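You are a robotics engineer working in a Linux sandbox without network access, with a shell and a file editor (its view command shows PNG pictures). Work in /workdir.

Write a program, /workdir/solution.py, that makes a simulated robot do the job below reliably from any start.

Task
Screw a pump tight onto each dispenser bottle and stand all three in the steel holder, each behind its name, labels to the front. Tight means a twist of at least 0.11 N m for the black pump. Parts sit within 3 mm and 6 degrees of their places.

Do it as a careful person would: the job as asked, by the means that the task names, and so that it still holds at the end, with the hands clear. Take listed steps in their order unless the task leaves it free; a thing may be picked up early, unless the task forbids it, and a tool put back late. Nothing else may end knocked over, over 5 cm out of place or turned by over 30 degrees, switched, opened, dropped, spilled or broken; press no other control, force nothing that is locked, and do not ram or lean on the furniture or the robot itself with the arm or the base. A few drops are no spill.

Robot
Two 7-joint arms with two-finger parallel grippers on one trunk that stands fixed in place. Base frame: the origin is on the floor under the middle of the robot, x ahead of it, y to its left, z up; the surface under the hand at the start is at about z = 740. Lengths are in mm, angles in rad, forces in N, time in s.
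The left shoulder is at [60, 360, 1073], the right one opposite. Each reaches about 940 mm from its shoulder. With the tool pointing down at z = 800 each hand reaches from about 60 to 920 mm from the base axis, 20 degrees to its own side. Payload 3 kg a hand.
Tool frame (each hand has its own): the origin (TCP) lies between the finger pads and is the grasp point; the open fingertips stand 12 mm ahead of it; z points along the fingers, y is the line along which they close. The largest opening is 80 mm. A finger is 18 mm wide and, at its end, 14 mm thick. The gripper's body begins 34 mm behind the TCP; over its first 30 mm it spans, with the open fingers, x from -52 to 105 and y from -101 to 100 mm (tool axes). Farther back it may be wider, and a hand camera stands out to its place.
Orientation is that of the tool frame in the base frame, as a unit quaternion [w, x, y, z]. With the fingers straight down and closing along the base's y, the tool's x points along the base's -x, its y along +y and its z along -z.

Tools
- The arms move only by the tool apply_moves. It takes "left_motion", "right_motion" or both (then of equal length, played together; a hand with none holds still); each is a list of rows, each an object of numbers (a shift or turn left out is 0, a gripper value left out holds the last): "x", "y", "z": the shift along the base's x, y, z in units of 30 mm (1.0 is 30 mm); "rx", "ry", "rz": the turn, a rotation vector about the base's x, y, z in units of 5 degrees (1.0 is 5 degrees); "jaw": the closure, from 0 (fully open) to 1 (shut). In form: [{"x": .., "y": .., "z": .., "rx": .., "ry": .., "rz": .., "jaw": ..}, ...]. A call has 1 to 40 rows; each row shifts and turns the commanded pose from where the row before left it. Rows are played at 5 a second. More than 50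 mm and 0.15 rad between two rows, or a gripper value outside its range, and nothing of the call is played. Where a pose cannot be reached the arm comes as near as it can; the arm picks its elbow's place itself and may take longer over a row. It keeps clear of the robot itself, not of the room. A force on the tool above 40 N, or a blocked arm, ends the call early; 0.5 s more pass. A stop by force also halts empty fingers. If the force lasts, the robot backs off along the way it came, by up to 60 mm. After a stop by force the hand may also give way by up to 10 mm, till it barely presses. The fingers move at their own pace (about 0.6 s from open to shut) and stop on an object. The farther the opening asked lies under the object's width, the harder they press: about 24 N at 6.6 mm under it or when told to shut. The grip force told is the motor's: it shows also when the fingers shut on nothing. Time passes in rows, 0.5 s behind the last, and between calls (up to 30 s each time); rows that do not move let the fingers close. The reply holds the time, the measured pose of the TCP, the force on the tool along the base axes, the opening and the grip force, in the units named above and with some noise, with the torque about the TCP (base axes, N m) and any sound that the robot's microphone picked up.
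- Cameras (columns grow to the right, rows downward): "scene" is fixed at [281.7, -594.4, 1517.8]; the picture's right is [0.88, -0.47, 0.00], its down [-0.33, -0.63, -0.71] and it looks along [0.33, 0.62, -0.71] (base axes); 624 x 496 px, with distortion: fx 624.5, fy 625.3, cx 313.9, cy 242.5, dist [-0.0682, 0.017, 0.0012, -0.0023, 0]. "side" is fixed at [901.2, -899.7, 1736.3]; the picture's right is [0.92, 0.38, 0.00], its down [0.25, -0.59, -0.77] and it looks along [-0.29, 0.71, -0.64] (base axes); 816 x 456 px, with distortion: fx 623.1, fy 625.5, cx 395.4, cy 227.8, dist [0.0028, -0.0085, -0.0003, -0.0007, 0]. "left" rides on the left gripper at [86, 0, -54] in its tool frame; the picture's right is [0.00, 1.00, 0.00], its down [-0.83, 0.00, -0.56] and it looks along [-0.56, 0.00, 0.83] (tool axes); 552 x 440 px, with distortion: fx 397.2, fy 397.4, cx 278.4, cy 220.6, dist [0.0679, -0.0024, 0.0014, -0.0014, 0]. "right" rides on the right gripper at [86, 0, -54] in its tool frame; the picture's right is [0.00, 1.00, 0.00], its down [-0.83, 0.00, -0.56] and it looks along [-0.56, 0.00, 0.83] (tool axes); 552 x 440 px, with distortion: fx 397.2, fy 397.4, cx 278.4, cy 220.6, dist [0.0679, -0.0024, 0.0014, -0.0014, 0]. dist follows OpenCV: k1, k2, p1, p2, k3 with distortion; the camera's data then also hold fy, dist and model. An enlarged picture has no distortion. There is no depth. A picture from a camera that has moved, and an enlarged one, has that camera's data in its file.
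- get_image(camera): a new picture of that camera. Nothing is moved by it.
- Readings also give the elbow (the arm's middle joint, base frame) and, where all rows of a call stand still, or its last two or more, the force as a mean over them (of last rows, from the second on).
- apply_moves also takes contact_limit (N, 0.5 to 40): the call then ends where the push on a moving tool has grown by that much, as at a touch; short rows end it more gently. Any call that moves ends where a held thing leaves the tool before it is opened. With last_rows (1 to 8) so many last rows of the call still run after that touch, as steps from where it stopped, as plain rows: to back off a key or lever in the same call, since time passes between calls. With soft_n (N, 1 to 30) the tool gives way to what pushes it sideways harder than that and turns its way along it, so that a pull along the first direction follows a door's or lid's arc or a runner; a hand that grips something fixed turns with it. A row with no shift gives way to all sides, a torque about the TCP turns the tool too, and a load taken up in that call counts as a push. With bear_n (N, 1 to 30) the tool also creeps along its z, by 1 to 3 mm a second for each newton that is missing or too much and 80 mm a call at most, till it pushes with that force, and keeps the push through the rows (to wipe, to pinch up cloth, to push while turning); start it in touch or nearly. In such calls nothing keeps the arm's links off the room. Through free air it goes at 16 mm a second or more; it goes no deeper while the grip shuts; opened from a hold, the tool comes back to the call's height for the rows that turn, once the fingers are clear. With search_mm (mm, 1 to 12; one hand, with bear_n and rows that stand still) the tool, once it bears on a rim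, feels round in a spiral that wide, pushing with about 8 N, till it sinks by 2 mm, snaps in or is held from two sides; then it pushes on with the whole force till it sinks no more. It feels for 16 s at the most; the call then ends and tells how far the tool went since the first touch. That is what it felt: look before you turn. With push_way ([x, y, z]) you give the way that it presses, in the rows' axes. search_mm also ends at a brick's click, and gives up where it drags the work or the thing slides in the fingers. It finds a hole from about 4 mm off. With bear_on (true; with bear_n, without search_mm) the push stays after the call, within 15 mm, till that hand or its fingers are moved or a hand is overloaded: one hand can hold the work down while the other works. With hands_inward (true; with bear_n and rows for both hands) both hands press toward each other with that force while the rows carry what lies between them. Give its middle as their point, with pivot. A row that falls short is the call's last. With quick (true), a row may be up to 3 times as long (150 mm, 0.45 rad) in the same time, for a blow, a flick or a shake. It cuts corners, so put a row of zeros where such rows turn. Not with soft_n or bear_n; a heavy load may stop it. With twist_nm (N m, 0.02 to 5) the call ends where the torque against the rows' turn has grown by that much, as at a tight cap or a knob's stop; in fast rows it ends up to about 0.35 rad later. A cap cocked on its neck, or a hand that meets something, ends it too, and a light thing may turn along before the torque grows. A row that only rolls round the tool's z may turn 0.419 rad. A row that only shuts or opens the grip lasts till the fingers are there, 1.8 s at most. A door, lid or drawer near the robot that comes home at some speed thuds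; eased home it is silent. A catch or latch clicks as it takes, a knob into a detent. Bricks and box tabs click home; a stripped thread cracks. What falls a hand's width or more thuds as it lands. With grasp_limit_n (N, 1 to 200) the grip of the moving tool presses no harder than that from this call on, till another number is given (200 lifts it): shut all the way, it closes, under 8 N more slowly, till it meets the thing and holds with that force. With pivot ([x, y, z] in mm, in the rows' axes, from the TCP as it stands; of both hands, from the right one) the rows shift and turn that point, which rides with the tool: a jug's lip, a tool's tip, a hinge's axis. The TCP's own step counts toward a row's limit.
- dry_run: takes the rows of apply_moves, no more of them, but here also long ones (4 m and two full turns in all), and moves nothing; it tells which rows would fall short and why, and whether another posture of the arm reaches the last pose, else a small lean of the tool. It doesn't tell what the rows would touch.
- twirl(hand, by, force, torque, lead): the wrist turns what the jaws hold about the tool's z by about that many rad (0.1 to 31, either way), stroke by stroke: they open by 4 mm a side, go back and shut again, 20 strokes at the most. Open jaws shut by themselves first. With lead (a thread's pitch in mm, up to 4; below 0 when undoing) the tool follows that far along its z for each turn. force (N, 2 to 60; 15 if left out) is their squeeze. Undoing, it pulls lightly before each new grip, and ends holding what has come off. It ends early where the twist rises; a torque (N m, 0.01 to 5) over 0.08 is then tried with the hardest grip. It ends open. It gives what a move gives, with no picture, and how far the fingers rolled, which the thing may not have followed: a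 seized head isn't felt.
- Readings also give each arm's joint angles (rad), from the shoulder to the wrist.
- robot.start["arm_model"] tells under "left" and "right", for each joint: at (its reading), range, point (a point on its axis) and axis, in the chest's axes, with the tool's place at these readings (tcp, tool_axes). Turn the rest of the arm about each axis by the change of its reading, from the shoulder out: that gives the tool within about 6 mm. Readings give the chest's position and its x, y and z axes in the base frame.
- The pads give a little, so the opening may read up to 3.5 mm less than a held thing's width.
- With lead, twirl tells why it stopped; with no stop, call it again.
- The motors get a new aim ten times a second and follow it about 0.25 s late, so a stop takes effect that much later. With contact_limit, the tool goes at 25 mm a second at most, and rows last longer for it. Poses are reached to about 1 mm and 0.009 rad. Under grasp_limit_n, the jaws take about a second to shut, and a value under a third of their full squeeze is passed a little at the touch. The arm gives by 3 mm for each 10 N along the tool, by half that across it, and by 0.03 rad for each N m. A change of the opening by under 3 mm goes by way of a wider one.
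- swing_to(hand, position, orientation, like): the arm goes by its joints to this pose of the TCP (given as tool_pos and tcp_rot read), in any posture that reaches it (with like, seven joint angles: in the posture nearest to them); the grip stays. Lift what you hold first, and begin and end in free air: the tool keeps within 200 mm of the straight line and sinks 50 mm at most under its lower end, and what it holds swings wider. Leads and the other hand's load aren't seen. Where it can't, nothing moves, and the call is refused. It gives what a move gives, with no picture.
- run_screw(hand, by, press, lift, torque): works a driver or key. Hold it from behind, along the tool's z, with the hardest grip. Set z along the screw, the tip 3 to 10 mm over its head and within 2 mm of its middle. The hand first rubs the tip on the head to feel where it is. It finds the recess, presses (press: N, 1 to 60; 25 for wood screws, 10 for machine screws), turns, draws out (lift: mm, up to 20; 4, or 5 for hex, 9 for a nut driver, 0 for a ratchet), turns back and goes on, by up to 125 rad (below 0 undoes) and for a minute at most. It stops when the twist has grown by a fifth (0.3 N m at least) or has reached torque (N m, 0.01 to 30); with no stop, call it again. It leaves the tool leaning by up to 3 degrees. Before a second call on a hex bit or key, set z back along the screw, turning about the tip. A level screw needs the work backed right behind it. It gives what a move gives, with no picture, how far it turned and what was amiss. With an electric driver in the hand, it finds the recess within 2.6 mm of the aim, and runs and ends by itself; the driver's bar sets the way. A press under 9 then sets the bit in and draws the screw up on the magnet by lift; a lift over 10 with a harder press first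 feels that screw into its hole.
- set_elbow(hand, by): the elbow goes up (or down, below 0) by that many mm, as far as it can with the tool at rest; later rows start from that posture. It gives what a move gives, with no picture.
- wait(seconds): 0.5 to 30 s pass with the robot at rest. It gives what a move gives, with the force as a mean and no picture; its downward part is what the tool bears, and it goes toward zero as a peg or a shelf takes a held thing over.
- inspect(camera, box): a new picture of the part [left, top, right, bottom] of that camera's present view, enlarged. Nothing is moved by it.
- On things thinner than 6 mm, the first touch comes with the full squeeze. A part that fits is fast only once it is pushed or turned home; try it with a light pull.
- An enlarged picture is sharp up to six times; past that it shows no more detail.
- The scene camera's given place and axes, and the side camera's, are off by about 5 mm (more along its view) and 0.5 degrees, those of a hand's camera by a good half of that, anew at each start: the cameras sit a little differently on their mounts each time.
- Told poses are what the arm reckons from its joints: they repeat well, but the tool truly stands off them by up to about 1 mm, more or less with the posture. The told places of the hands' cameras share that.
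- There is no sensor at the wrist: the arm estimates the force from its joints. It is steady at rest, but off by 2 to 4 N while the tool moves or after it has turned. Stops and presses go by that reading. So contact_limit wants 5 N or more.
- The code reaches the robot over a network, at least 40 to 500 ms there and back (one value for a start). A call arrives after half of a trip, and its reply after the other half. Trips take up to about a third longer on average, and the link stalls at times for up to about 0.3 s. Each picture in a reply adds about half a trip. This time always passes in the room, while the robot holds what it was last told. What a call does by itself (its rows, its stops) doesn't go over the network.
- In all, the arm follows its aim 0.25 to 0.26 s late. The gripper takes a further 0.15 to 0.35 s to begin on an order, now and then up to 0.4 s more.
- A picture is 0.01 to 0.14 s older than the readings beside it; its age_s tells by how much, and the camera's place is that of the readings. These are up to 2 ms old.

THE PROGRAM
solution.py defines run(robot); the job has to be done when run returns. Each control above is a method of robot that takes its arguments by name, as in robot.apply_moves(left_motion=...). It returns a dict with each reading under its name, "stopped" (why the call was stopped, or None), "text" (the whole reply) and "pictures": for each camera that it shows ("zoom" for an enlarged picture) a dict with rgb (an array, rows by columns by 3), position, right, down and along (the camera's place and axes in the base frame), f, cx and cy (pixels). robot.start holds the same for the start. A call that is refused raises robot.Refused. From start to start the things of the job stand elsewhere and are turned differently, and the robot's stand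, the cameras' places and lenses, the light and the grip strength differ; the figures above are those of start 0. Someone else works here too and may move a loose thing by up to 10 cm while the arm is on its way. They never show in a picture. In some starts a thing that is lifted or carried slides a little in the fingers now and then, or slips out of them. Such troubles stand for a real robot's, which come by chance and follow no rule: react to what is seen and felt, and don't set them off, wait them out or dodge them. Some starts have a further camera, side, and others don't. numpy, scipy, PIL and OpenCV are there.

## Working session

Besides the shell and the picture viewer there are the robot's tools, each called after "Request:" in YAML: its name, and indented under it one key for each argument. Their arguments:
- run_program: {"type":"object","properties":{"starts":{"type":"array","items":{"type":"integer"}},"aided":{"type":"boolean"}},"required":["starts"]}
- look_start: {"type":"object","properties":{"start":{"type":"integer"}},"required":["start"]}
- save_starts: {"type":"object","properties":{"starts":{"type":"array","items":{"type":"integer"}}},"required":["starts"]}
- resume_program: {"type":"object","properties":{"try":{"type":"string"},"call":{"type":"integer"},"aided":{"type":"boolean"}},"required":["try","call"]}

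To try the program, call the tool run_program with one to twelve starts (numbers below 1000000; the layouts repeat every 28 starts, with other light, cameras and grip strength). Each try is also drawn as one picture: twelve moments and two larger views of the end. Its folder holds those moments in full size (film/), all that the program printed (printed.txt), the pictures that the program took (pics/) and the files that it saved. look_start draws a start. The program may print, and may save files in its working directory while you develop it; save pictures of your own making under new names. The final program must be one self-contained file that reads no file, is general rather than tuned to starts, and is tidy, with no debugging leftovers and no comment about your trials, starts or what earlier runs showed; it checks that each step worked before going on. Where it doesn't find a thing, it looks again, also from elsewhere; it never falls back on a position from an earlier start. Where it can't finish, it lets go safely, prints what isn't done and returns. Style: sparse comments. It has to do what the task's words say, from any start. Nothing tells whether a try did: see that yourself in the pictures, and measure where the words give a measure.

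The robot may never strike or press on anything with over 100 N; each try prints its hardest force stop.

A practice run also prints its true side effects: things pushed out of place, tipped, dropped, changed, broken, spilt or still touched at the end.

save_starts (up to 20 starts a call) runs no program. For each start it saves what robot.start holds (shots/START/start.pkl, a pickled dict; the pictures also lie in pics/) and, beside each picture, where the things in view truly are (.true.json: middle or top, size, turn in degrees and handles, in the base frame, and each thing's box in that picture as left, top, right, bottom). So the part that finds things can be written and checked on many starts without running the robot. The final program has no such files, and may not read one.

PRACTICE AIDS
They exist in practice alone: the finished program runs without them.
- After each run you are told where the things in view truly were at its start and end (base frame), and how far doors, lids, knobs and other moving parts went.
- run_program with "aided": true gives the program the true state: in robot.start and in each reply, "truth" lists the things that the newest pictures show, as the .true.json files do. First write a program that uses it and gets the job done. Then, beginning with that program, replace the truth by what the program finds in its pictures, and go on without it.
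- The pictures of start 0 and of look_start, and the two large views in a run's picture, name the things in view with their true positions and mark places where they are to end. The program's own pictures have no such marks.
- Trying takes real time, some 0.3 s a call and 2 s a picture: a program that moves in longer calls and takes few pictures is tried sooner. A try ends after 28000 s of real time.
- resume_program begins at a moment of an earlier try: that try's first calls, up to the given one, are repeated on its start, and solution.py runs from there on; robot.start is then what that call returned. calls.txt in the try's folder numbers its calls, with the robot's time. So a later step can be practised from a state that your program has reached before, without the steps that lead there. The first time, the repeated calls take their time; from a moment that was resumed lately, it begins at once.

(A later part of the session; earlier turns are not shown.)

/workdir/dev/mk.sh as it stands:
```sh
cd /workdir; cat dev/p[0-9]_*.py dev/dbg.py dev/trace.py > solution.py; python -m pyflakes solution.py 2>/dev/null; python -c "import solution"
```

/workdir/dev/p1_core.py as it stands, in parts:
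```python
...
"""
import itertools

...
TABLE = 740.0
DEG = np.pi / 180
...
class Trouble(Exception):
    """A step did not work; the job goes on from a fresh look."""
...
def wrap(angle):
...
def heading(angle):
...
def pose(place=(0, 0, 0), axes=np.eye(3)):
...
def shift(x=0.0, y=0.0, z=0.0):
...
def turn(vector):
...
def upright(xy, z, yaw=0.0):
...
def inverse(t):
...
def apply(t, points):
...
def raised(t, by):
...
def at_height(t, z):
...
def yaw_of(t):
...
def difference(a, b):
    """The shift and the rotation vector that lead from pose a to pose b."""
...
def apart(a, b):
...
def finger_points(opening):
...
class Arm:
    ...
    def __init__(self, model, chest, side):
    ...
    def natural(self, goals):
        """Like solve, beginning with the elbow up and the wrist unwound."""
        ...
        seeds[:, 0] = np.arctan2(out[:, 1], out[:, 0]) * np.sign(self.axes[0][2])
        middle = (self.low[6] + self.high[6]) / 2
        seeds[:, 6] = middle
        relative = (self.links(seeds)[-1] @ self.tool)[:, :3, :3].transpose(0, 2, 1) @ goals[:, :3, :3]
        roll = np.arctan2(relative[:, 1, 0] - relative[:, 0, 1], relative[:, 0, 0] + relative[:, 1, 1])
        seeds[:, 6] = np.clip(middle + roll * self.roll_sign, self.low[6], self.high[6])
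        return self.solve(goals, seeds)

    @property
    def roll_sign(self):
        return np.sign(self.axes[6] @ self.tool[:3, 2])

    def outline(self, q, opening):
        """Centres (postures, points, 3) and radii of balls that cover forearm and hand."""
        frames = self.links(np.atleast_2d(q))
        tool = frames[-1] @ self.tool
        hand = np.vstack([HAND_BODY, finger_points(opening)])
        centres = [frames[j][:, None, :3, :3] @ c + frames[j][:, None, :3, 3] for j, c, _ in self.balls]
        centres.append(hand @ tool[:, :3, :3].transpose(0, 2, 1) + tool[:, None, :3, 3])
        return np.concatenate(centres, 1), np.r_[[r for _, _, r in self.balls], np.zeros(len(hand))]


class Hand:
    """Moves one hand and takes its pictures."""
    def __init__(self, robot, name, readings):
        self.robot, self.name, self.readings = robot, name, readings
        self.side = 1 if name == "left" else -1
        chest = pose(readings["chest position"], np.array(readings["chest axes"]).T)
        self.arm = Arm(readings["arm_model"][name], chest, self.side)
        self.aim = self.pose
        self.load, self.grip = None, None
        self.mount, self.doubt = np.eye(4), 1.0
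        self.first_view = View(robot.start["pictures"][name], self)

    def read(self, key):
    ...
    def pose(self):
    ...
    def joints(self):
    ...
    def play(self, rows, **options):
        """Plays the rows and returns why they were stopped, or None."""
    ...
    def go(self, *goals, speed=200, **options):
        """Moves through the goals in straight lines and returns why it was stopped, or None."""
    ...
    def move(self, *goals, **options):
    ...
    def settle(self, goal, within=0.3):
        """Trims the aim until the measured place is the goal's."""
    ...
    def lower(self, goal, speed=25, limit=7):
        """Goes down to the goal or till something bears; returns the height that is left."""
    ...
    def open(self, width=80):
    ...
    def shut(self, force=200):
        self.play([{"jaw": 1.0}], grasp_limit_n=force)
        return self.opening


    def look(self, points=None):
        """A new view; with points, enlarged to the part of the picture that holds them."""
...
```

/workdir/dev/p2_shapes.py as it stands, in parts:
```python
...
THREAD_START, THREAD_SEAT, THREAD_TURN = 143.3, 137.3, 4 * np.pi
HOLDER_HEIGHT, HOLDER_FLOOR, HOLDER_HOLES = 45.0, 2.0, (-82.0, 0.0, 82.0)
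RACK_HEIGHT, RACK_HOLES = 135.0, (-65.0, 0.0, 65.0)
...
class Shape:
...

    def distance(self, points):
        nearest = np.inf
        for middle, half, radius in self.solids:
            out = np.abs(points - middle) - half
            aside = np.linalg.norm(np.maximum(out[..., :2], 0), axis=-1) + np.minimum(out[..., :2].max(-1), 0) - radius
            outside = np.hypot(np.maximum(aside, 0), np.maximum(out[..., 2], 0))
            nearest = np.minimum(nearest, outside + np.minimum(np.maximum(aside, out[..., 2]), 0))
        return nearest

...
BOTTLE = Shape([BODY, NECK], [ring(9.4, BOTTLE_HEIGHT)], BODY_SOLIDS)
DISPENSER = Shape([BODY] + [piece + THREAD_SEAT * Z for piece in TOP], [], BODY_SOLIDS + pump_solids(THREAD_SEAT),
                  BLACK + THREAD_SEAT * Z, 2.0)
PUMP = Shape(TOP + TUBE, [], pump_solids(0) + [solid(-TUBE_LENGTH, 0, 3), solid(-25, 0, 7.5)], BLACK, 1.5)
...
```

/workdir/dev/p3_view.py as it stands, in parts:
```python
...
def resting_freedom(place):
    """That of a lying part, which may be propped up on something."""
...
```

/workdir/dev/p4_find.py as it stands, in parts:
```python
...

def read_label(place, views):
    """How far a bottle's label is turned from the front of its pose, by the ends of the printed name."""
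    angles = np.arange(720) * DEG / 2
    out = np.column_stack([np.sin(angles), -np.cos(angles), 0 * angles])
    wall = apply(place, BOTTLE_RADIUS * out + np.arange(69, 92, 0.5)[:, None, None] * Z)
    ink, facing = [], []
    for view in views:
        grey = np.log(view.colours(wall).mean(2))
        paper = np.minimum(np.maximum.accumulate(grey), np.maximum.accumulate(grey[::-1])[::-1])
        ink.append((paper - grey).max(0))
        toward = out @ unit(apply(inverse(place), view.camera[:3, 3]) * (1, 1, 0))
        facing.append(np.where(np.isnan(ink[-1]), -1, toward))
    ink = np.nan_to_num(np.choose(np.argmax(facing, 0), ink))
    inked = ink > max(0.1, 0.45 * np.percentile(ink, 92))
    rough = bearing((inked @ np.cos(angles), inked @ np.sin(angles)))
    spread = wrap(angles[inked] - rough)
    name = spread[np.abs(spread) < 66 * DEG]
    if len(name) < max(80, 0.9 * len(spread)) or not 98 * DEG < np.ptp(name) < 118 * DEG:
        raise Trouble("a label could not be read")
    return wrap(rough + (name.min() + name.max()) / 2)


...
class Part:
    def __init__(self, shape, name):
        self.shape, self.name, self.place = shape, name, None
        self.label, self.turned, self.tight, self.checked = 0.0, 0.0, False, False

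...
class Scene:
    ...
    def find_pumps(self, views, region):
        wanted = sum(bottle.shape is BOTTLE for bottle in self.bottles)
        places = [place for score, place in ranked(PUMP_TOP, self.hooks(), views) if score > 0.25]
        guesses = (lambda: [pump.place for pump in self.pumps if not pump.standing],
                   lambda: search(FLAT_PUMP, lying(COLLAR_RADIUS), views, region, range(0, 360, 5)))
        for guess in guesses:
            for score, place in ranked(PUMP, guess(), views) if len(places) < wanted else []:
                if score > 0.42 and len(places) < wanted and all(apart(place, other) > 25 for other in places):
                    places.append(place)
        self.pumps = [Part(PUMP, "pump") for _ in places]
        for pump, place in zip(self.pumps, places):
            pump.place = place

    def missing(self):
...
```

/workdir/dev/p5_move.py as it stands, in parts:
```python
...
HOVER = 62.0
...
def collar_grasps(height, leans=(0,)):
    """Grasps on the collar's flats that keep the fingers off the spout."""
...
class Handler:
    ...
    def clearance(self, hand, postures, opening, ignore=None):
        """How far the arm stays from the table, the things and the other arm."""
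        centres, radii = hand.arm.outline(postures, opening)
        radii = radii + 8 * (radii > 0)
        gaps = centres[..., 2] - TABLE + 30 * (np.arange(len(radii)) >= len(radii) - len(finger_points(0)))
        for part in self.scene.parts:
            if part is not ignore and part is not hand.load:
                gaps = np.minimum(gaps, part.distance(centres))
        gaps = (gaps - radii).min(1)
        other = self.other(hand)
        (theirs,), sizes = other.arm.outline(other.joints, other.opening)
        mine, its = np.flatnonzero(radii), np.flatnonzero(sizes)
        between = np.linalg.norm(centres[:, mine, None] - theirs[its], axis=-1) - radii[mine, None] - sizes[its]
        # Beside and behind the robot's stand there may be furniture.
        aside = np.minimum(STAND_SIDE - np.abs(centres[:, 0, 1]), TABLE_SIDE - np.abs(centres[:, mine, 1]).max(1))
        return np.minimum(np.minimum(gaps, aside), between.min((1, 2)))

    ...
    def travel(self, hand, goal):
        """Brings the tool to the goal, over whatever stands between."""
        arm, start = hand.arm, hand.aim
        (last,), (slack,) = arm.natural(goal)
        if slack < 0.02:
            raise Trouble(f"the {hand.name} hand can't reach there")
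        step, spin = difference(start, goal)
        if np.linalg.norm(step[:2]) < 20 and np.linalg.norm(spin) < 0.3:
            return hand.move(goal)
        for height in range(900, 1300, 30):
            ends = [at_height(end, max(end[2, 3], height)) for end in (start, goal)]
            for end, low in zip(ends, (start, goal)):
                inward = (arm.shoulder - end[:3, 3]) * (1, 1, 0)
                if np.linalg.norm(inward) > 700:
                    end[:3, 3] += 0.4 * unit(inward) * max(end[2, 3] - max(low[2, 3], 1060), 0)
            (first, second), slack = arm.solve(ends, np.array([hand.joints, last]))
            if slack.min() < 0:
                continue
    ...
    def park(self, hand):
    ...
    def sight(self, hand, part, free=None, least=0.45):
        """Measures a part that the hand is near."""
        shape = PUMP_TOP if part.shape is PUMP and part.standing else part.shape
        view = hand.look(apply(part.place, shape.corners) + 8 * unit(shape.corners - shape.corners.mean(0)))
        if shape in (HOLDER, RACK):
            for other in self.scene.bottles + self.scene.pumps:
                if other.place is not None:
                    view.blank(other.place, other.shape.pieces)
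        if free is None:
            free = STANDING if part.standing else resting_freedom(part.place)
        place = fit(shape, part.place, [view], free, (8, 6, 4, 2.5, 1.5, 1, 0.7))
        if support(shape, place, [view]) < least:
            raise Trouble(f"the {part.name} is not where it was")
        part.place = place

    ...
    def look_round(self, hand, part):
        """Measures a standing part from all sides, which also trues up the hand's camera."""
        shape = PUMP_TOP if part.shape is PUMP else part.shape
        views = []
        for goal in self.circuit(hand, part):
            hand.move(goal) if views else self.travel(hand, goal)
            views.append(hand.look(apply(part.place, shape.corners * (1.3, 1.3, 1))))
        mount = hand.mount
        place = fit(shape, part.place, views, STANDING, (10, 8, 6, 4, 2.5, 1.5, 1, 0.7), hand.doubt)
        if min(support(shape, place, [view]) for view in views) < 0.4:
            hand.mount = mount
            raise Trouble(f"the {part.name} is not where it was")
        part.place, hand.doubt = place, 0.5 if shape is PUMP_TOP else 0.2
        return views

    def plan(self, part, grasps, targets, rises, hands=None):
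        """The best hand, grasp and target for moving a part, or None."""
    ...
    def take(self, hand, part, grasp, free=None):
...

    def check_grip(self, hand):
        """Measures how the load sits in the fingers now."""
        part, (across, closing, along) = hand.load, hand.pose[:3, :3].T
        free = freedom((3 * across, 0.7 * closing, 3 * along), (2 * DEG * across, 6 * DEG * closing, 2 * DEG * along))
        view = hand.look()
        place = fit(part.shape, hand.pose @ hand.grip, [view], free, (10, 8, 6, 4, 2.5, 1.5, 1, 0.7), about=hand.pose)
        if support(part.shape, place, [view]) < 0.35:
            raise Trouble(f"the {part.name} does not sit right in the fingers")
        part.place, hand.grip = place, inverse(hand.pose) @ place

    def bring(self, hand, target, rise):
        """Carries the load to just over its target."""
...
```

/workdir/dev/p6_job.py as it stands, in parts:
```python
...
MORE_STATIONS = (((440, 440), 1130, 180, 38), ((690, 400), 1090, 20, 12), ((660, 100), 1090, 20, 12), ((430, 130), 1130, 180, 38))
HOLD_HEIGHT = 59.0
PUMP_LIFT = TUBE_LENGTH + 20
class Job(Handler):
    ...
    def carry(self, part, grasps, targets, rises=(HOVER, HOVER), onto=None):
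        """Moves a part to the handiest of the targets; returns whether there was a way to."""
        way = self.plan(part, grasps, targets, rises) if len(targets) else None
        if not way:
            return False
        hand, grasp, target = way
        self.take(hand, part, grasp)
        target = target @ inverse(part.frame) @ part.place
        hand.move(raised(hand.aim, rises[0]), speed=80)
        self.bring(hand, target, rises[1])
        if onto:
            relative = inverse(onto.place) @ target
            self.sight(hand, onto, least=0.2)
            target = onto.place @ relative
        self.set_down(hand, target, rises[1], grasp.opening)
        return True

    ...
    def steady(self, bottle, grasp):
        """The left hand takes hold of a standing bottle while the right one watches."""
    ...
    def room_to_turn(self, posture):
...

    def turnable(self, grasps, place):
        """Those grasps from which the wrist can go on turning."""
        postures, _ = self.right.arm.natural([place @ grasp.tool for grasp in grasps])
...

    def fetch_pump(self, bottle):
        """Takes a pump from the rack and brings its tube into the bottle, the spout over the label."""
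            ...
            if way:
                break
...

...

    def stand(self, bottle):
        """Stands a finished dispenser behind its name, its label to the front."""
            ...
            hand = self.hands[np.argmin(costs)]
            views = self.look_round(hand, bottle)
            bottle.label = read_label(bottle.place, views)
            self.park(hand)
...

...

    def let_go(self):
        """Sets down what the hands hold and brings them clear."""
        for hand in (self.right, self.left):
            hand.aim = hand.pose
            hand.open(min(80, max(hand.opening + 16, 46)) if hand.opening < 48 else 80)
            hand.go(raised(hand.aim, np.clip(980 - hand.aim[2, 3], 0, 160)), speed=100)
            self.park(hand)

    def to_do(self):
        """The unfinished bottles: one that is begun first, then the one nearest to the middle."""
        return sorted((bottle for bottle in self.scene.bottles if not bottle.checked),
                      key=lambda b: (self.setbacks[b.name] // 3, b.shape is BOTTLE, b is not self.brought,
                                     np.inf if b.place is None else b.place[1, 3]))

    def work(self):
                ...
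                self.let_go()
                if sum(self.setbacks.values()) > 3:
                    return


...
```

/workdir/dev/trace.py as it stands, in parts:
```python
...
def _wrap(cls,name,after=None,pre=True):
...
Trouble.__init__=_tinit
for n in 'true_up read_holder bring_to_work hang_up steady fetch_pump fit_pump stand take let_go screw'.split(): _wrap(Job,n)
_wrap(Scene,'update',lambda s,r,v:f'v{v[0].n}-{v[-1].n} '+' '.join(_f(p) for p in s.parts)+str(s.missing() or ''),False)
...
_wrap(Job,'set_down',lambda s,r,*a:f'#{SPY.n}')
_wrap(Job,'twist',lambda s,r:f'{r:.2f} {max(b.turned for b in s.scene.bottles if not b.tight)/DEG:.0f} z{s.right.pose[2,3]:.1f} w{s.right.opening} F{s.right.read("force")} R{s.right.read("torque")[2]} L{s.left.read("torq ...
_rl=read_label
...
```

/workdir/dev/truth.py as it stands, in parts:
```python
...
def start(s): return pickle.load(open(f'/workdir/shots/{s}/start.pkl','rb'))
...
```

```bash
cd /workdir && python dev/truth.py | cut -c1-260
```

```text
== 0 ['scene', 'right', 'left', 'side'] [512.2, 293.3, 1108.0] [541.6, -180.1, 1074.2] [ 281.7 -594.4 1517.8] [-0.1, -0.1, 1072.9]
    black pum [588, -18, 752] 61 T90 | black pum [623, -246, 834] -130 | black pum [594, -308, 834] -110 | condition [644, 314, 816] -80 | shampoo d [471, 206, 816] -35 | shower ge [457, 358, 816] -55 | steel bot [665, 154, 762] 143 | white dra [632, -253, 807
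== 1 ['scene', 'right', 'left', 'side'] [562.2, 290.7, 1064.4] [584.8, -189.4, 1123.9] [ 152.2 -613.  1485.8] [0.0, -0.1, 1072.9]
    black pum [396, -111, 834] -77 | black pum [400, -171, 834] -102 | black pum [403, -240, 834] -82 | condition [575, 418, 816] -168 | leaflet [899, 114, 873] -87 | shampoo d [545, 232, 816] 4 | shower ge [430, 384, 816] -119 | steel bot [643, 67, 762] 50 | 
== 2 ['scene', 'right', 'left', 'side'] [538.2, 200.5, 1143.8] [602.6, -321.5, 1081.6] [  164.9 -1091.7  2203.8] [-0.0, -0.1, 1073.0]
    black pum [464, -188, 834] -88 | black pum [456, -247, 834] -113 | black pum [426, -382, 756] 174 T90 | condition [657, 317, 816] 78 | leaflet [834, -51, 873] -99 | shampoo d [589, 230, 816] -60 | shower ge [447, 323, 816] 149 | steel bot [531, 8, 762] 59 
== 3 ['scene', 'right', 'left', 'side'] [488.5, 338.7, 1132.0] [656.9, -145.3, 1044.8] [ 156.   749.3 1490.4] [0.3, -0.1, 1073.1]
    black pum [543, -58, 834] -90 | black pum [532, -117, 834] -115 | black pum [532, -288, 752] -87 T90 | condition [719, 458, 816] -61 | leaflet [892, 168, 873] -93 | shampoo d [651, 300, 816] -14 | shower ge [460, 417, 816] -96 | steel bot [543, 137, 762] 1
== 4 ['scene', 'right', 'left', 'side'] [473.4, 200.7, 1078.2] [483.6, -232.7, 1085.5] [ 917.8 -691.2 1455.5] [0.1, -0.1, 1073.0]
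    black pum [568, -182, 834] -92 | black pum [556, -241, 834] -117 | black pum [536, -379, 752] 69 T90 | condition [635, 416, 816] 119 | shampoo d [432, 233, 816] -31 | shower ge [532, 392, 816] 156 | steel bot [625, 95, 762] 68 | white dra [565, -246, 807] 
== 5 ['scene', 'right', 'left', 'side'] [534.3, 119.3, 1099.2] [476.0, -232.8, 1054.7] [ 874.9 -794.8 1447.5] [-0.1, -0.0, 1073.0]
    black pum [606, -236, 834] -58 | black pum [628, -292, 834] -83 | black pum [693, -390, 752] -12 T90 | condition [647, 302, 816] -116 | shampoo d [598, 211, 816] 74 | shower ge [425, 355, 816] 75 | steel bot [647, 27, 762] -115 | white dra [639, -290, 807]
== 6 ['scene', 'right', 'left', 'side'] [569.6, 353.9, 1137.2] [505.4, -125.3, 1152.0] [  78.5  689.6 1607.9] [-0.1, -0.0, 1073.0]
    black pum [479, 18, 834] -114 | black pum [446, -33, 834] -139 | black pum [408, -90, 834] -119 | condition [713, 500, 816] -118 | leaflet [865, 259, 873] -90 | shampoo d [557, 343, 816] 127 | shower ge [542, 482, 816] -144 | steel bot [606, 140, 762] -88 
== 7 ['scene', 'right', 'left', 'side'] [569.2, 235.9, 1113.2] [595.1, -262.5, 1053.0] [ 307.4  577.2 1605.6] [0.0, -0.0, 1073.0]
    black pum [489, -206, 834] -89 | black pum [480, -265, 834] -114 | black pum [484, -389, 754] 116 T88 | condition [616, 301, 816] -71 | leaflet [803, 152, 873] -88 | shampoo d [492, 169, 816] -70 | shower ge [388, 288, 816] -54 | steel bot [464, 25, 762] 0
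== 8 ['scene', 'right', 'left', 'side'] [601.9, 213.0, 1070.3] [500.0, -272.7, 1117.7] [ -153.3 -1337.1  1793.3] [-0.1, 0.1, 1073.0]
    black pum [461, -148, 834] -111 | black pum [430, -200, 834] -136 | black pum [534, -398, 752] -78 T90 | condition [667, 266, 816] -140 | shampoo d [492, 257, 816] -68 | shower ge [419, 341, 816] 115 | steel bot [602, 56, 762] -36 | white dra [438, -208, 8
== 9 ['scene', 'right', 'left', 'side'] [542.9, 181.8, 1152.5] [463.6, -315.0, 1059.3] [ 258.2  705.8 1493.1] [-0.1, -0.0, 1073.1]
    black pum [383, -215, 834] -72 | black pum [391, -275, 834] -97 | black pum [400, -432, 752] 85 T90 | condition [525, 242, 816] -84 | shampoo d [401, 253, 816] 91 | shower ge [365, 375, 816] 105 | steel bot [523, 68, 762] 42 | white dra [402, -277, 807] -8
== 10 ['scene', 'right', 'left', 'side'] [599.5, 238.7, 1120.6] [582.5, -241.5, 1072.1] [ 208.7  742.1 1555.5] [0.1, 0.2, 1072.9]
    black pum [384, -175, 834] -70 | black pum [394, -235, 834] -95 | black pum [406, -302, 834] -75 | condition [607, 384, 816] -155 | leaflet [769, 90, 873] -89 | shampoo d [456, 198, 816] 52 | shower ge [302, 431, 816] -18 | steel bot [421, 33, 762] -140 | 
== 11 ['scene', 'right', 'left', 'side'] [644.4, 108.7, 1150.1] [435.1, -286.1, 1092.1] [ 150.4 -830.7 1396.6] [0.1, 0.1, 1073.0]
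    black pum [514, -269, 752] 133 T90 | black pum [478, -398, 834] -119 | black pum [460, -464, 834] -99 | condition [447, 253, 816] 60 | leaflet [814, -39, 873] -91 | shampoo d [531, 182, 816] 21 | shower ge [323, 244, 816] 10 | steel bot [497, -32, 762] 17 
== 12 ['scene', 'right', 'left', 'side'] [583.5, 297.8, 1076.8] [581.6, -221.8, 1049.1] [ 372.4  780.5 1381.2] [-0.1, 0.0, 1072.8]
    black pum [631, -47, 752] 96 T90 | black pum [678, -246, 834] -68 | black pum [719, -301, 834] -48 | condition [770, 368, 816] -142 | shampoo d [542, 218, 816] -83 | shower ge [675, 427, 816] -92 | steel bot [678, 156, 762] -117 | white dra [688, -242, 807
== 13 ['scene', 'right', 'left', 'side'] [553.1, 188.0, 1098.1] [451.8, -279.5, 1108.3] [  762.7 -1103.   1637.3] [-0.0, 0.1, 1073.1]
    black pum [527, -205, 834] -68 | black pum [540, -264, 834] -93 | black pum [578, -412, 752] 74 T90 | condition [678, 350, 816] -126 | leaflet [787, 60, 873] -91 | shampoo d [460, 239, 816] 141 | shower ge [427, 413, 816] -174 | steel bot [562, 39, 762] 89
== 14 ['scene', 'right', 'left', 'side'] [623.0, 234.9, 1122.2] [524.4, -166.8, 1121.7] [ 319.3  784.1 1536.7] [-0.1, 0.1, 1072.9]
    black pum [603, -179, 834] -60 | black pum [624, -236, 834] -85 | black pum [672, -345, 752] -70 T90 | condition [692, 487, 816] 179 | leaflet [906, 162, 873] -93 | shampoo d [688, 146, 816] -33 | shower ge [591, 429, 816] -122 | steel bot [644, 25, 762] -
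== 15 ['scene', 'right', 'left', 'side'] [570.0, 286.9, 1113.5] [502.9, -194.3, 1098.1] [   7.6  666.  1502.8] [0.1, 0.0, 1073.2]
    black pum [331, -151, 834] -56 | black pum [356, -206, 834] -81 | black pum [408, -348, 752] 109 T90 | condition [551, 436, 816] 178 | leaflet [811, 113, 873] -89 | shampoo d [484, 258, 816] 52 | shower ge [475, 428, 816] -85 | steel bot [521, 20, 762] 152
== 16 ['scene', 'right', 'left', 'side'] [600.6, 245.0, 1106.3] [537.7, -250.9, 1151.4] [ 260.1  719.  1452.2] [-0.0, 0.0, 1072.9]
    black pum [557, -167, 834] -67 | black pum [570, -226, 834] -92 | black pum [607, -363, 752] 87 T90 | condition [595, 373, 816] -105 | leaflet [911, 148, 873] -97 | shampoo d [676, 164, 816] -141 | shower ge [430, 395, 816] -149 | steel bot [634, -21, 762]
== 17 ['scene', 'right', 'left', 'side'] [539.0, 251.5, 1130.5] [499.4, -256.7, 1096.0] [ 244.7  720.7 1428.7] [0.0, -0.0, 1073.1]
    black pum [606, -181, 834] -101 | black pum [585, -238, 834] -126 | black pum [560, -302, 834] -106 | condition [703, 340, 816] -155 | shampoo d [569, 182, 816] 75 | shower ge [657, 235, 816] -47 | steel bot [723, 10, 762] -12 | white dra [594, -244, 807] 
== 18 ['scene', 'right', 'left', 'side'] [649.8, 219.3, 1093.5] [623.3, -281.9, 1074.0] [ 300.7 -778.  1401.5] [0.2, -0.0, 1073.0]
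    black pum [553, -140, 834] -63 | black pum [571, -198, 834] -88 | black pum [624, -298, 752] -44 T90 | condition [484, 270, 816] -86 | leaflet [851, 96, 873] -88 | shampoo d [591, 252, 816] -80 | shower ge [372, 380, 816] -108 | steel bot [595, 81, 762] -4
== 19 ['scene', 'right', 'left', 'side'] [572.9, 258.1, 1100.3] [473.4, -209.8, 1107.9] [ 426.7 -713.8 1533.8] [-0.1, -0.1, 1072.9]
    black pum [674, -188, 834] -44 | black pum [709, -237, 834] -69 | black pum [620, -420, 752] 85 T90 | condition [797, 360, 816] -137 | shampoo d [644, 213, 816] -49 | shower ge [642, 416, 816] -80 | steel bot [680, 2, 762] -28 | white dra [720, -233, 807] 
== 20 ['scene', 'right', 'left', 'side'] [524.3, 166.8, 1078.4] [548.8, -223.6, 1123.7] [ 232.   674.7 1570.6] [-0.2, 0.1, 1073.0]
    black pum [547, -152, 834] -85 | black pum [542, -212, 834] -110 | black pum [536, -281, 834] -90 | condition [694, 399, 816] 52 | leaflet [870, 121, 873] -82 | shampoo d [466, 237, 816] 167 | shower ge [471, 389, 816] 55 | steel bot [535, -2, 762] -21 | w
== 21 ['scene', 'right', 'left', 'side'] [423.6, 390.3, 1118.8] [590.4, -71.5, 1128.3] [ 572.6  756.6 1648. ] [-0.1, 0.0, 1072.9]
    black pum [653, 103, 752] -78 T90 | black pum [601, -49, 834] -124 | black pum [578, -113, 834] -104 | condition [744, 489, 816] -101 | shampoo d [664, 333, 816] -67 | shower ge [541, 388, 816] 22 | steel bot [665, 237, 762] 0 | white dra [610, -55, 807] -
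== 22 ['scene', 'right', 'left', 'side'] [561.2, 166.8, 1079.6] [555.8, -327.4, 1051.3] [ 936.2 -703.7 1468. ] [-0.0, 0.0, 1073.0]
    black pum [589, -178, 834] -55 | black pum [615, -232, 834] -80 | black pum [697, -338, 752] -58 T90 | condition [789, 411, 816] -155 | shampoo d [690, 238, 816] 179 | shower ge [495, 346, 816] 61 | steel bot [693, -40, 762] 11 | white dra [625, -231, 807]
== 23 ['scene', 'right', 'left', 'side'] [457.9, 263.1, 1152.2] [551.5, -142.9, 1119.2] [ 441.9  519.7 1674.8] [0.1, 0.2, 1073.0]
    black pum [676, -48, 752] -69 T90 | black pum [690, -283, 834] -85 | black pum [714, -348, 834] -65 | condition [660, 381, 816] -146 | shampoo d [528, 166, 816] 134 | shower ge [649, 279, 816] -48 | steel bot [764, 119, 762] 88 | white dra [701, -282, 807]
== 24 ['scene', 'right', 'left', 'side'] [575.5, 253.0, 1067.1] [564.3, -212.0, 1049.0] [ 208.2  727.1 1581.1] [0.1, -0.0, 1073.0]
    black pum [482, -56, 752] -115 T90 | black pum [444, -187, 834] -120 | black pum [425, -254, 834] -100 | condition [631, 423, 816] -141 | leaflet [918, 109, 873] -91 | shampoo d [530, 234, 816] 115 | shower ge [442, 295, 816] 40 | steel bot [593, 59, 762] 
== 25 ['scene', 'right', 'left', 'side'] [532.9, 192.8, 1051.0] [570.9, -305.5, 1112.5] [ 292.6  813.6 1497.7] [0.1, 0.1, 1073.1]
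    black pum [585, -221, 834] -116 | black pum [549, -270, 834] -141 | black pum [508, -325, 834] -121 | condition [593, 334, 816] -122 | shampoo d [493, 271, 816] -42 | shower ge [522, 457, 816] 96 | steel bot [529, 74, 762] -33 | white dra [556, -278, 807] 
== 26 ['scene', 'right', 'left', 'side'] [391.9, 359.3, 1121.4] [628.3, -46.9, 1047.3] [ 453.   818.4 1529. ] [0.1, 0.0, 1073.2]
    black pum [470, 111, 753] 79 T90 | black pum [500, -13, 834] -91 | black pum [516, -80, 834] -71 | condition [643, 466, 816] -158 | leaflet [848, 112, 873] -89 | shampoo d [431, 313, 816] -100 | shower ge [448, 439, 816] 42 | steel bot [576, 217, 762] 176 
== 27 ['scene', 'right', 'left', 'side'] [588.8, 199.7, 1080.8] [625.7, -292.1, 1090.9] [ 134.8 -658.9 1434.9] [0.0, -0.1, 1073.1]
    black pum [523, -172, 834] -114 | black pum [489, -222, 834] -139 | black pum [451, -279, 834] -119 | condition [492, 415, 816] -87 | leaflet [779, -29, 873] -83 | shampoo d [467, 195, 816] 17 | shower ge [319, 416, 816] 165 | steel bot [493, 32, 762] 136 
Counter({('black pump', (32.0, 54.0, 169.0), (750.0, 919.0)): 63, ('conditioner dispenser bottle', (52.0, 52.0, 152.0), (740.0, 892.0)): 28, ('shampoo dispenser bottle', (52.0, 52.0, 152.0), (740.0, 892.0)): 28, ('shower gel dispenser bottle', (52.0, 52.0, 152
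```

```bash
cd /workdir && sed -n '236,247p' runs/018_start0/calls.txt | cut -c1-420; echo; grep -n "twist=>" runs/018_start0/log.txt | cut -c1-120 | head -64
```

```text
236 381.3 s apply_moves
237 382.1 s apply_moves
238 383.1 s apply_moves
239 383.9 s apply_moves
240 385.1 s apply_moves
241 390.5 s apply_moves
242 391.9 s apply_moves
243 392.8 s apply_moves
244 393.6 s apply_moves
245 394.8 s apply_moves
246 396.4 s apply_moves
247 399.6 s swing_to

45:  twist=> 0.13 0 z898.5 w30.3 F[0.5 2.5 8. ] R0.12 L-0.13 
46:  twist=> -0.11 90 z897.5 w30.3 F[ 2.9 -3.   5.7] R-0.17 L0.05 
47:  twist=> -0.05 126 z897.1 w30.3 F[ 2.1 -3.4  6. ] R-0.26 L-0.14 
48:  twist=> 0.05 126 z896.9 w30.3 F[-2.  -1.4  0.2] R0.16 L0.06 
49:  twist=> -0.13 216 z896.1 w30.3 F[-1.2  1.4 -0.6] R-0.14 L0.14 
50:  twist=> -0.28 306 z895.0 w30.3 F[ 3.6  0.6 -0.5] R-0.26 L0.25 
51:  twist=> 0.12 306 z895.5 w30.3 F[-1.2 -0.1  0.8] R0.27 L0.05 
52:  twist=> -0.04 396 z894.5 w30.3 F[0.9 0.7 2.1] R-0.07 L-0.01 
53:  twist=> -0.19 486 z893.6 w30.3 F[ 2.7  1.3 -0.2] R-0.35 L0.06 
54:  twist=> -0.24 489 z893.6 w30.3 F[ 3.   1.  -1.5] R-0.35 L0.09 
55:  twist=> 0.06 489 z893.3 w30.3 F[-1.  -0.1  1.5] R0.22 L0.11 
56:  twist=> 0.04 579 z892.9 w30.3 F[0.7 0.7 0.3] R0.09 L0.01 
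57:  twist=> -0.18 669 z891.6 w30.3 F[ 4.7 -0.5 -0.9] R-0.21 L0.06 
58:  twist=> 0.00 671 z891.7 w30.3 F[ 2.7  0.2 -2.5] R-0.13 L-0.1 
73:  twist=> -0.11 671 z893.6 w30.3 F[-3.1 -2.4  6.9] R-0.14 L0.07 
74:  twist=> -0.11 690 z893.4 w30.3 F[-3.2 -2.2  9.5] R-0.15 L0.05 
75:  twist=> -0.16 695 z893.4 w30.3 F[-2.9 -2.1  9.5] R-0.25 L0.08 
76:  twist=> -0.08 700 z893.3 w30.3 F[-2.6 -1.5  7.1] R-0.2 L-0.04 
77:  twist=> -0.05 705 z893.3 w30.3 F[-2.5 -1.1  6.3] R-0.17 L-0.05 
78:  twist=> -0.03 710 z893.2 w30.3 F[-2.5 -0.7  6.1] R-0.13 L-0.06 
79:  twist=> -0.02 715 z893.2 w30.3 F[-2.9  0.3  6.2] R-0.12 L-0.09 
80:  twist=> -0.02 720 z893.1 w30.3 F[-2.  -0.5  6.1] R-0.13 L-0.09 
81:  twist=> 0.10 725 z893.1 w30.3 F[-1.7 -0.6  5.9] R0.09 L-0.06 
82:  twist=> 0.09 730 z893.2 w30.6 F[-1.3 -0.8  6.1] R0.04 L-0.15 
83:  twist=> 0.16 735 z893.2 w30.9 F[-1.5 -2.8  6.5] R0.1 L-0.19 
84:  twist=> 0.06 740 z893.2 w30.9 F[-0.7 -2.3  5.6] R-0.06 L-0.21 
85:  twist=> -0.01 745 z893.2 w30.9 F[-0.3 -3.4  5.7] R-0.17 L-0.14 
86:  twist=> -0.02 750 z893.2 w30.6 F[-0.9 -2.8  7. ] R-0.26 L-0.18 
87:  twist=> 0.19 755 z893.2 w30.3 F[-0.1 -2.3  5.5] R-0.1 L-0.44 
88:  twist=> 0.10 755 z893.2 w30.3 F[-0.8 -2.3  5.5] R-0.16 L-0.31 
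89:  twist=> 0.24 760 z892.9 w30.6 F[-0.1 -0.9  5.2] R-0.01 L-0.48 
90:  twist=> 0.22 760 z892.9 w30.6 F[ 0.2 -1.1  4.9] R-0.01 L-0.42 
143:  twist=> -0.06 0 z898.6 w30.3 F[-1.1  1.3  6. ] R0.12 L0.24 
144:  twist=> -0.18 90 z897.7 w30.3 F[-0.5 -3.4  4.8] R-0.02 L0.3 
145:  twist=> -0.20 109 z897.5 w30.3 F[-1.1 -3.6  6.3] R-0.2 L0.21 
146:  twist=> 0.06 109 z898.3 w30.3 F[-2.5 -1.  -0.2] R0.17 L0.06 
147:  twist=> -0.07 199 z897.8 w30.3 F[0.  1.1 0.9] R0.02 L0.24 
148:  twist=> -0.21 289 z896.7 w30.3 F[ 1.1  2.5 -1.4] R-0.26 L0.2 
149:  twist=> -0.29 290 z896.6 w30.3 F[ 0.4  2.3 -0.7] R-0.29 L0.32 
150:  twist=> 0.14 290 z896.6 w30.6 F[-1.7  1.1 -0.3] R0.38 L0.12 
151:  twist=> -0.10 380 z895.4 w30.3 F[1.8 0.4 1.2] R-0.07 L0.12 
152:  twist=> -0.18 470 z894.5 w30.6 F[ 2.7 -3.  -1. ] R-0.3 L-0.01 
153:  twist=> -0.22 473 z894.5 w30.6 F[ 2.4 -3.6  0.6] R-0.31 L0.15 
```

```bash
cd /workdir && cat runs/019_start0/log.txt | cut -c1-200 | head -60; sed -n '/^def exp/,$p' runs/019_start0/solution.py | head -50
```

```text
rest R -0.15 L 0.07 sd [0.01 0.02] w 30.3 23.6 24.3 [('sha', -7.0), ('bla', 44.0)]
[[-0.15 -0.15 -0.14 -0.15 -0.14 -0.14 -0.15 -0.15 -0.16 -0.16 -0.16 -0.15 -0.15 -0.15 -0.14 -0.14 -0.15 -0.14 -0.14 -0.14 -0.14 -0.13 -0.13 -0.13]
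 [ 0.05  0.07  0.08  0.08  0.07  0.09  0.07  0.05  0.07  0.09  0.1   0.11  0.1   0.06  0.06  0.06  0.04  0.07  0.07  0.1   0.09  0.08  0.06  0.07]]
rest5 R -0.12 L 0.16 sd [0.01 0.05] w 30.3 24.6 24.4 [('sha', -7.0), ('bla', 44.0)]
[[-0.13 -0.13 -0.13 -0.12 -0.11 -0.12 -0.13 -0.12]
 [ 0.09  0.11  0.11  0.15  0.21  0.17  0.2   0.21]]
686 R -0.14 L 0.05 sd [0.   0.03] w 30.3 24.2 24.3 [('sha', -7.0), ('bla', 29.0)]
694 R -0.22 L 0.06 sd [0.01 0.  ] w 30.3 23.8 24.1 [('sha', -7.0), ('bla', 21.0)]
702 R -0.19 L -0.01 sd [0.01 0.02] w 30.3 23.7 23.9 [('sha', -7.0), ('bla', 13.0)]
708 R -0.03 L -0.05 sd [0.   0.03] w 30.3 23.8 23.8 [('sha', -8.0), ('bla', 7.0)]
714 R -0.11 L -0.15 sd [0.01 0.02] w 30.3 24.0 24.0 [('sha', -7.0), ('bla', 1.0)]
718 R -0.08 L -0.18 sd [0.01 0.02] w 30.3 23.8 23.9 [('sha', -7.0), ('bla', -3.0)]
721 R -0.02 L -0.17 sd [0.01 0.03] w 30.3 24.0 24.4 [('sha', -7.0), ('bla', -6.0)]
724 R 0.01 L -0.22 sd [0.04 0.05] w 30.3 23.5 23.4 [('sha', -10.0), ('bla', -8.0)]
727 R -0.02 L -0.34 sd [0.02 0.02] w 30.6 23.9 23.3 [('sha', -10.0), ('bla', -9.0)]
730 R 0.04 L -0.32 sd [0.03 0.07] w 30.6 24.2 23.6 [('sha', -10.0), ('bla', -9.0)]
733 R 0.02 L -0.42 sd [0.02 0.03] w 30.9 24.1 23.8 [('sha', -10.0), ('bla', -9.0)]
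736 R 0.05 L -0.32 sd [0.03 0.04] w 30.9 24.6 23.5 [('sha', -10.0), ('bla', -9.0)]
open R -0.29 L -0.04 sd [0.01 0.02] w 43.8 0.1 23.4 [('sha', -10.0), ('bla', -8.0)]
```

```bash
cd /workdir && cat > dev/e.py <<'EOF'

def exp(robot,rd,L,R):
    pass
def run(robot):
    print(robot.start['text'])
    r=robot.apply_moves(right_motion=[{}])
    print(r['text'])
    print(r.keys())
EOF
cat dev/p[0-9]_*.py dev/e.py > solution.py; cat runs/018_start0/printed.txt | head
```

```text
(no output)
```

Request:
resume_program:
  try: "018_start0"
  call: 244
  aided: true

```text
start 0: the program ran to its end; ended at 394 s after 1 calls; force stops 0; side effects: pd bottle0 is still touched; picture: runs/020_start0/film.png
truly, at the start (base frame, mm): steel bottle holder middle [665.0, 154.0, 762.0], turned 143.0 degrees; shampoo dispenser bottle middle [471.0, 206.0, 816.0], turned -35.0 degrees; conditioner dispenser bottle middle [644.0, 314.0, 816.0], turned -80.0 degrees; shower gel dispenser bottle middle [457.0, 358.0, 816.0], turned -55.0 degrees; black pump middle [588.0, -18.0, 752.0], turned 61.0 degrees; black pump middle [623.0, -246.0, 834.0], turned -130.0 degrees; black pump middle [594.0, -308.0, 834.0], turned -110.0 degrees; white draining rack middle [632.0, -253.0, 807.0], turned -115.0 degrees
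truly, at the end (base frame, mm): steel bottle holder middle [665.0, 154.0, 762.0], turned 143.0 degrees; shampoo dispenser bottle middle [486.0, -115.0, 816.0], turned -7.0 degrees; conditioner dispenser bottle middle [644.0, 314.0, 816.0], turned -80.0 degrees; shower gel dispenser bottle middle [457.0, 358.0, 816.0], turned -55.0 degrees; black pump middle [588.0, -18.0, 752.0], turned 61.0 degrees; black pump middle [493.0, -123.0, 837.0], turned 44.0 degrees; black pump middle [594.0, -308.0, 834.0], turned -110.0 degrees; white draining rack middle [632.0, -253.0, 807.0], turned -115.0 degrees
time_s: 393.6
left_tool_pos: [482.4, -114.4, 798.2]
left_tcp_rot: [0.058, 0.705, -0.058, 0.705]
left_force: [0.5, -0.9, 2.4]
left_torque: [0.05, 0.2, 0.2]
left_grip_width: 51.3
left_grip_force: 23.4
left_joint angles: [1.3, 0.84, -0.215, 2.021, -2.105, 1.283, -0.166]
left_elbow: [154.0, 86.0, 1224.0]
right_tool_pos: [485.7, -114.9, 890.6]
right_tcp_rot: [0.011, 0.793, -0.609, 0.009]
right_force: [0.6, -0.5, 0.3]
right_torque: [0.16, 0.04, 0.28]
right_grip_width: 46.5
right_grip_force: 0.2
right_joint angles: [1.211, 0.182, -0.67, 2.416, 0.155, 0.602, -1.412]
right_elbow: [150.1, -265.1, 1372.1]
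right joints allow a turn about the tool's z of: [3.84, -2.269]
chest position: [-0.1, -0.1, 1072.9]
chest axes: [[1.0, 0.0, 0.0], [0.0, 1.0, 0.0], [0.0, 0.0, 1.0]]
time_s: 394.4
left_tool_pos: [482.4, -114.4, 798.2]
left_tcp_rot: [0.058, 0.705, -0.058, 0.705]
left_force: [0.3, -1.1, 2.3]
left_mean force: [0.24, -1.01, 2.17]
left_torque: [0.05, 0.2, 0.19]
left_grip_width: 51.3
left_grip_force: 23.6
left_joint angles: [1.3, 0.84, -0.215, 2.021, -2.105, 1.283, -0.166]
left_elbow: [154.0, 86.0, 1224.0]
right_tool_pos: [485.7, -114.9, 890.5]
right_tcp_rot: [0.011, 0.793, -0.609, 0.009]
right_force: [0.8, -0.7, 0.4]
right_mean force: [0.53, -0.58, 0.43]
right_torque: [0.18, 0.06, 0.28]
right_grip_width: 46.5
right_grip_force: 0.1
right_joint angles: [1.211, 0.182, -0.67, 2.416, 0.155, 0.602, -1.412]
right_elbow: [150.1, -265.1, 1372.1]
right joints allow a turn about the tool's z of: [3.84, -2.269]
chest position: [-0.1, -0.1, 1072.9]
chest axes: [[1.0, 0.0, 0.0], [0.0, 1.0, 0.0], [0.0, 0.0, 1.0]]
dict_keys(['stopped', 'text', 'time_s', 'left_tool_pos', 'left_tcp_rot', 'left_force', 'left_mean force', 'left_torque', 'left_grip_width', 'left_grip_force', 'left_joint angles', 'left_elbow', 'right_tool_pos', 'right_tcp_rot', 'right_force', 'right_mean force', 'right_torque', 'right_grip_width', 'right_grip_force', 'right_joint angles', 'right_elbow', "right joints allow a turn about the tool's z of", 'chest position', 'chest axes', 'truth', 'pictures'])
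```

```bash
cd /workdir && python - <<'EOF'
import re
def sub(f,a,b,n=1):
    s=open(f).read(); assert s.count(a)>=1,(f,a); open(f,'w').write(s.replace(a,b) if n==0 else s.replace(a,b,n))
def between(f,a,b,new):
    s=open(f).read(); i=s.index(a); j=s.index(b,i) if b else len(s); open(f,'w').write(s[:i]+new+s[j:])
sub('dev/p1_core.py','''        return self.opening


    def look''','''        return self.opening

    def look''')
sub('dev/p1_core.py','self.load, self.grip = None, None','self.load, self.grip, self.way_back = None, None, None')
sub('dev/p2_shapes.py','45.0, 2.0, (-82','45.0, 7.0, (-82')
sub('dev/p4_find.py','''    def distance(self, points):
        return self.shape.distance(apply(inverse(self.place), points))''','''    @property
    def freedom(self):
        if not self.standing:
            return resting_freedom(self.place)
        return SLIDING if self.shape is BOTTLE else STANDING

    def distance(self, points):
        return self.shape.distance(apply(inverse(self.place), points))''')
sub('dev/p5_move.py','''        radii = radii + 8 * (radii > 0)
        gaps = centres[..., 2] - TABLE + 30 * (np.arange(len(radii)) >= len(radii) - len(finger_points(0)))
''','''        too_low = centres[..., 2] - radii < TABLE + 8
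        too_low[:, -len(finger_points(0)):] = False
        gaps, radii = np.where(too_low, 0, np.inf), radii + 8 * (radii > 0)
''')
sub('dev/p5_move.py','''        if free is None:
            free = STANDING if part.standing else resting_freedom(part.place)
        place = fit(shape, part.place, [view], free, (8, 6, 4, 2.5, 1.5, 1, 0.7))''','''        place = fit(shape, part.place, [view], part.freedom if free is None else free, (8, 6, 4, 2.5, 1.5, 1, 0.7))''')
sub('dev/p5_move.py','fit(shape, part.place, views, STANDING, (10','fit(shape, part.place, views, part.freedom, (10')
between('dev/p5_move.py','    def check_grip','    def check_grip','''    def lift(self, hand, rise):
        hand.way_back = raised(hand.aim, rise), hand.aim
        hand.move(hand.way_back[0], speed=80)

''')
sub('dev/p6_job.py','hand.move(raised(hand.aim, rises[0]), speed=80)','self.lift(hand, rises[0])')
between('dev/p6_job.py','    def fetch_pump','    def stand(','''    def fetch_pump(self, seat):
        """Takes a pump from the rack and brings its tube into the bottle."""
        right = self.right
        for pump in sorted((pump for pump in self.scene.pumps if pump.standing), key=lambda p: apart(p.place, seat)):
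            way = self.plan(pump, self.turning_grasps(seat), [raised(seat, 60)], (PUMP_LIFT, 95), [right])
            if way:
                break
        else:
            raise Trouble("no pump can be taken from the rack")
        self.take(right, pump, way[1])
        self.lift(right, PUMP_LIFT)
        self.bring(right, seat, PUMP_LIFT + 8)
        for rise in (PUMP_LIFT - 5, 40):
            if right.lower(raised(seat, rise) @ inverse(right.grip)) > 3:
                raise Trouble("the tube did not go into the bottle")
        right.way_back = right.aim, raised(right.aim, -40)
        self.scene.pumps.remove(pump)
        return pump

    def seat_pump(self, seat):
        """Lets the collar down over the neck, trying round about if it lands on the rim."""
        right = self.right
        goal = seat @ inverse(right.grip)
        tries = [0 * X] + [r * heading(k * 2 * np.pi / n) for r, n in ((1.1, 6), (2.1, 10), (3.1, 14)) for k in range(n)]
        for offset in tries:
            right.move(pose(offset) @ raised(goal, 13), speed=40)
            right.settle(pose(offset) @ raised(goal, 13))
            right.go(raised(right.aim, -15), speed=12, contact_limit=5)
            if right.pose[2, 3] - goal[2, 3] < 6.5:
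                return
            right.move(raised(right.aim, 5), speed=40)
        raise Trouble("the collar did not go over the neck")

    def twist(self):
        """The twist between the two hands; only its changes tell anything."""
        return (self.right.read("torque")[2] - self.left.read("torque")[2]) / 2

    def stroke(self, bottle, pump):
        """Turns the pump until it holds back or the wrist is at its end, lets go and returns the twist it bore."""
        right = self.right
        room, snug, twists = self.room_to_turn(right.joints), right.opening, []
        while room > 3 * DEG:
            angle = min(room, np.clip(THREAD_TURN - 30 * DEG - bottle.turned, 6 * DEG, 150 * DEG))
            right.move(right.aim @ shift(z=THREAD_LEAD * angle) @ turn(angle * Z))
            room, bottle.turned = room - angle, bottle.turned + angle
            snug, twists = min(snug, right.opening), twists[-7:] + [self.twist()]
            # Fingers that slip ride up on the collar's corners.
            if angle < 7 * DEG and (right.opening > snug + 0.45 or twists[-1] > min(twists) + 0.35):
                break
        pump.place = at_height(upright(pump.place[:2, 3], 0, yaw_of(right.pose @ right.grip)), (right.pose @ right.grip)[2, 3])
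        borne = self.twist()
        right.open(46)
        return borne - self.twist()

    def fit_pump(self, bottle, hold):
        """Screws a pump tight onto a bottle, its spout over the label."""
        left, right = self.left, self.right
        label = read_label(bottle, self.look_round(right, bottle))
        self.steady(bottle, hold)
        seat = bottle.place @ shift(z=THREAD_START)
        if bottle.shape is BOTTLE:
            seat = seat @ turn(label * Z)
            pump, bottle.turned = self.fetch_pump(seat), 0.0
        else:
            pump = Part(PUMP, "pump", seat)
            self.take(right, pump, self.turning_grasps(seat)[0], ON_NECK)
        if (right.pose @ right.grip)[2, 3] > seat[2, 3] + 4:
            self.seat_pump(seat)
        right.load, bottle.shape, pump.place = None, DISPENSER, right.pose @ right.grip
        right.play([{}] * 8, bear_n=8)
        right.aim = right.pose
        for _ in range(9):
            twist = self.stroke(bottle, pump)
            right.move(raised(right.aim, HOVER), speed=100)
            self.sight(right, pump, ON_NECK)
            bottle.tight = twist > 1.6 * TIGHT and pump.place[2, 3] < TABLE + THREAD_SEAT + 2.5
            if bottle.tight:
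                break
            self.take(right, pump, self.turning_grasps(pump.place)[0], ON_NECK)
            right.load = None
        else:
            raise Trouble("the pump did not come tight")
        self.park(right)
        left.open()
        left.move(raised(left.aim, 160), speed=100)

''')
between('dev/p6_job.py','    def turnable','    def fetch_pump','''    def turning_grasps(self, place):
        """The grasps on a pump from which the wrist can go on turning, the best first."""
        grasps = [grasp for grasp in collar_grasps(0) if grasp.cost == 0]
        rooms = self.room_to_turn(self.right.arm.natural([place @ grasp.tool for grasp in grasps])[0])
        return [grasps[k] for k in np.argsort(-rooms) if rooms[k] > 0.5]

''')
sub('dev/p6_job.py','HOLD_HEIGHT = 59.0','TIGHT = 0.11\nHOLD_HEIGHT = 59.0\nON_NECK = freedom((X, Y, 8 * Z), (0.5 * Z,))')
sub('dev/p6_job.py','''            views = self.look_round(hand, bottle)
            bottle.label = read_label(bottle.place, views)''','''            bottle.label = read_label(bottle, self.look_round(hand, bottle))''')
sub('dev/p2_shapes.py','HOLDER_HEIGHT, HOLDER_FLOOR,','THREAD_LEAD = (THREAD_START - THREAD_SEAT) / THREAD_TURN\nHOLDER_HEIGHT, HOLDER_FLOOR,')
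sub('dev/p4_find.py','def read_label(place, views):','def read_label(bottle, views):')
sub('dev/p4_find.py','''    angles = np.arange(720) * DEG / 2
''','''    place, angles = bottle.place, np.arange(720) * DEG / 2
''')
sub('dev/p4_find.py','''    def __init__(self, shape, name):
        self.shape, self.name, self.place = shape, name, None''','''    def __init__(self, shape, name, place=None):
        self.shape, self.name, self.place = shape, name, place''')
sub('dev/p4_find.py','''        self.pumps = [Part(PUMP, "pump") for _ in places]
        for pump, place in zip(self.pumps, places):
            pump.place = place
''','''        self.pumps = [Part(PUMP, "pump", place) for place in places]
''')
between('dev/p6_job.py','    def let_go','    def to_do','''    def let_go(self):
        """Puts back what the hands hold and brings them clear."""
        for hand in (self.right, self.left):
            if hand.load and hand.opening > 2:
                with contextlib.suppress(Trouble, self.robot.Refused):
                    self.travel(hand, hand.way_back[0])
                    hand.lower(hand.way_back[1], limit=5)
            hand.open(46 if hand.opening < 36 else max(hand.opening, 80 * (hand.opening > 48)))
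            hand.go(raised(hand.aim, np.clip(1000 - hand.aim[2, 3], 0, 160)), speed=100)
            with contextlib.suppress(Trouble, self.robot.Refused):
                self.park(hand)

''')
sub('dev/p1_core.py','import itertools','import contextlib\nimport itertools')
sub('dev/p6_job.py','sum(self.setbacks.values()) > 3','sum(self.setbacks.values()) > 6')
sub('dev/p5_move.py','''        if np.linalg.norm(step[:2]) < 20 and np.linalg.norm(spin) < 0.3:
            return hand.move(goal)
''','''        if np.linalg.norm(step[:2]) < 20 and start[:3, 2] @ goal[:3, 2] > 0.95:
            roll = arm.roll_sign * (last[6] - hand.joints[6])
            return hand.move(*[start @ turn(roll * share * Z) for share in (0.33, 0.67) if abs(roll) > 2], goal)
''')
sub('dev/p5_move.py','''        step, spin = difference(start, goal)
        if np.linalg.norm(step[:2]) < 20''','''        if apart(start, goal) < 20''')
between('dev/trace.py',"_wrap(Job,'twist'",None,'''_tw=Job.twist; _tws=[]
def _twist(s):
    r=_tw(s); _tws.append(f'{r:.2f}/{s.right.opening}'); return r
Job.twist=_twist
def _aft(s,r,b,p):
    o=f'#{SPY.n} {r:.2f} {b.turned/DEG:.0f} z{s.right.pose[2,3]:.1f} gf{s.left.read("grip_force")} '+' '.join(_tws[-10:]); _tws.clear(); return o
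_wrap(Job,'stroke',_aft,False)
_rl=read_label
def read_label(p,v):
    r=_rl(p,v); print(f'  label {wrap(r+yaw_of(p.place))/DEG:.1f} rel {r/DEG:.1f}'); return r
_pl=Hand.play
def _play(s,rows,**k):
    r=_pl(s,rows,**k); a,b=difference(s.aim,s.pose)
    if not r and (np.linalg.norm(a)>3 or np.linalg.norm(b)>1.7*DEG): print(f'      off #{SPY.n} {s.name}',a,b/DEG,s.joints)
    return r
Hand.play=_play
''')
sub('dev/trace.py',' take let_go screw',' let_go')
EOF
cat > dev/ed.py <<'EOF'
def sub(f,a,b,n=1):
    f='/workdir/dev/'+f; s=open(f).read(); assert s.count(a)>=1,(f,a); open(f,'w').write(s.replace(a,b) if n==0 else s.replace(a,b,n))
def between(f,a,b,new):
    f='/workdir/dev/'+f; s=open(f).read(); i=s.index(a); j=s.index(b,i) if b else len(s); open(f,'w').write(s[:i]+new+s[j:])
EOF
bash dev/mk.sh
```

```text
(no output)
```

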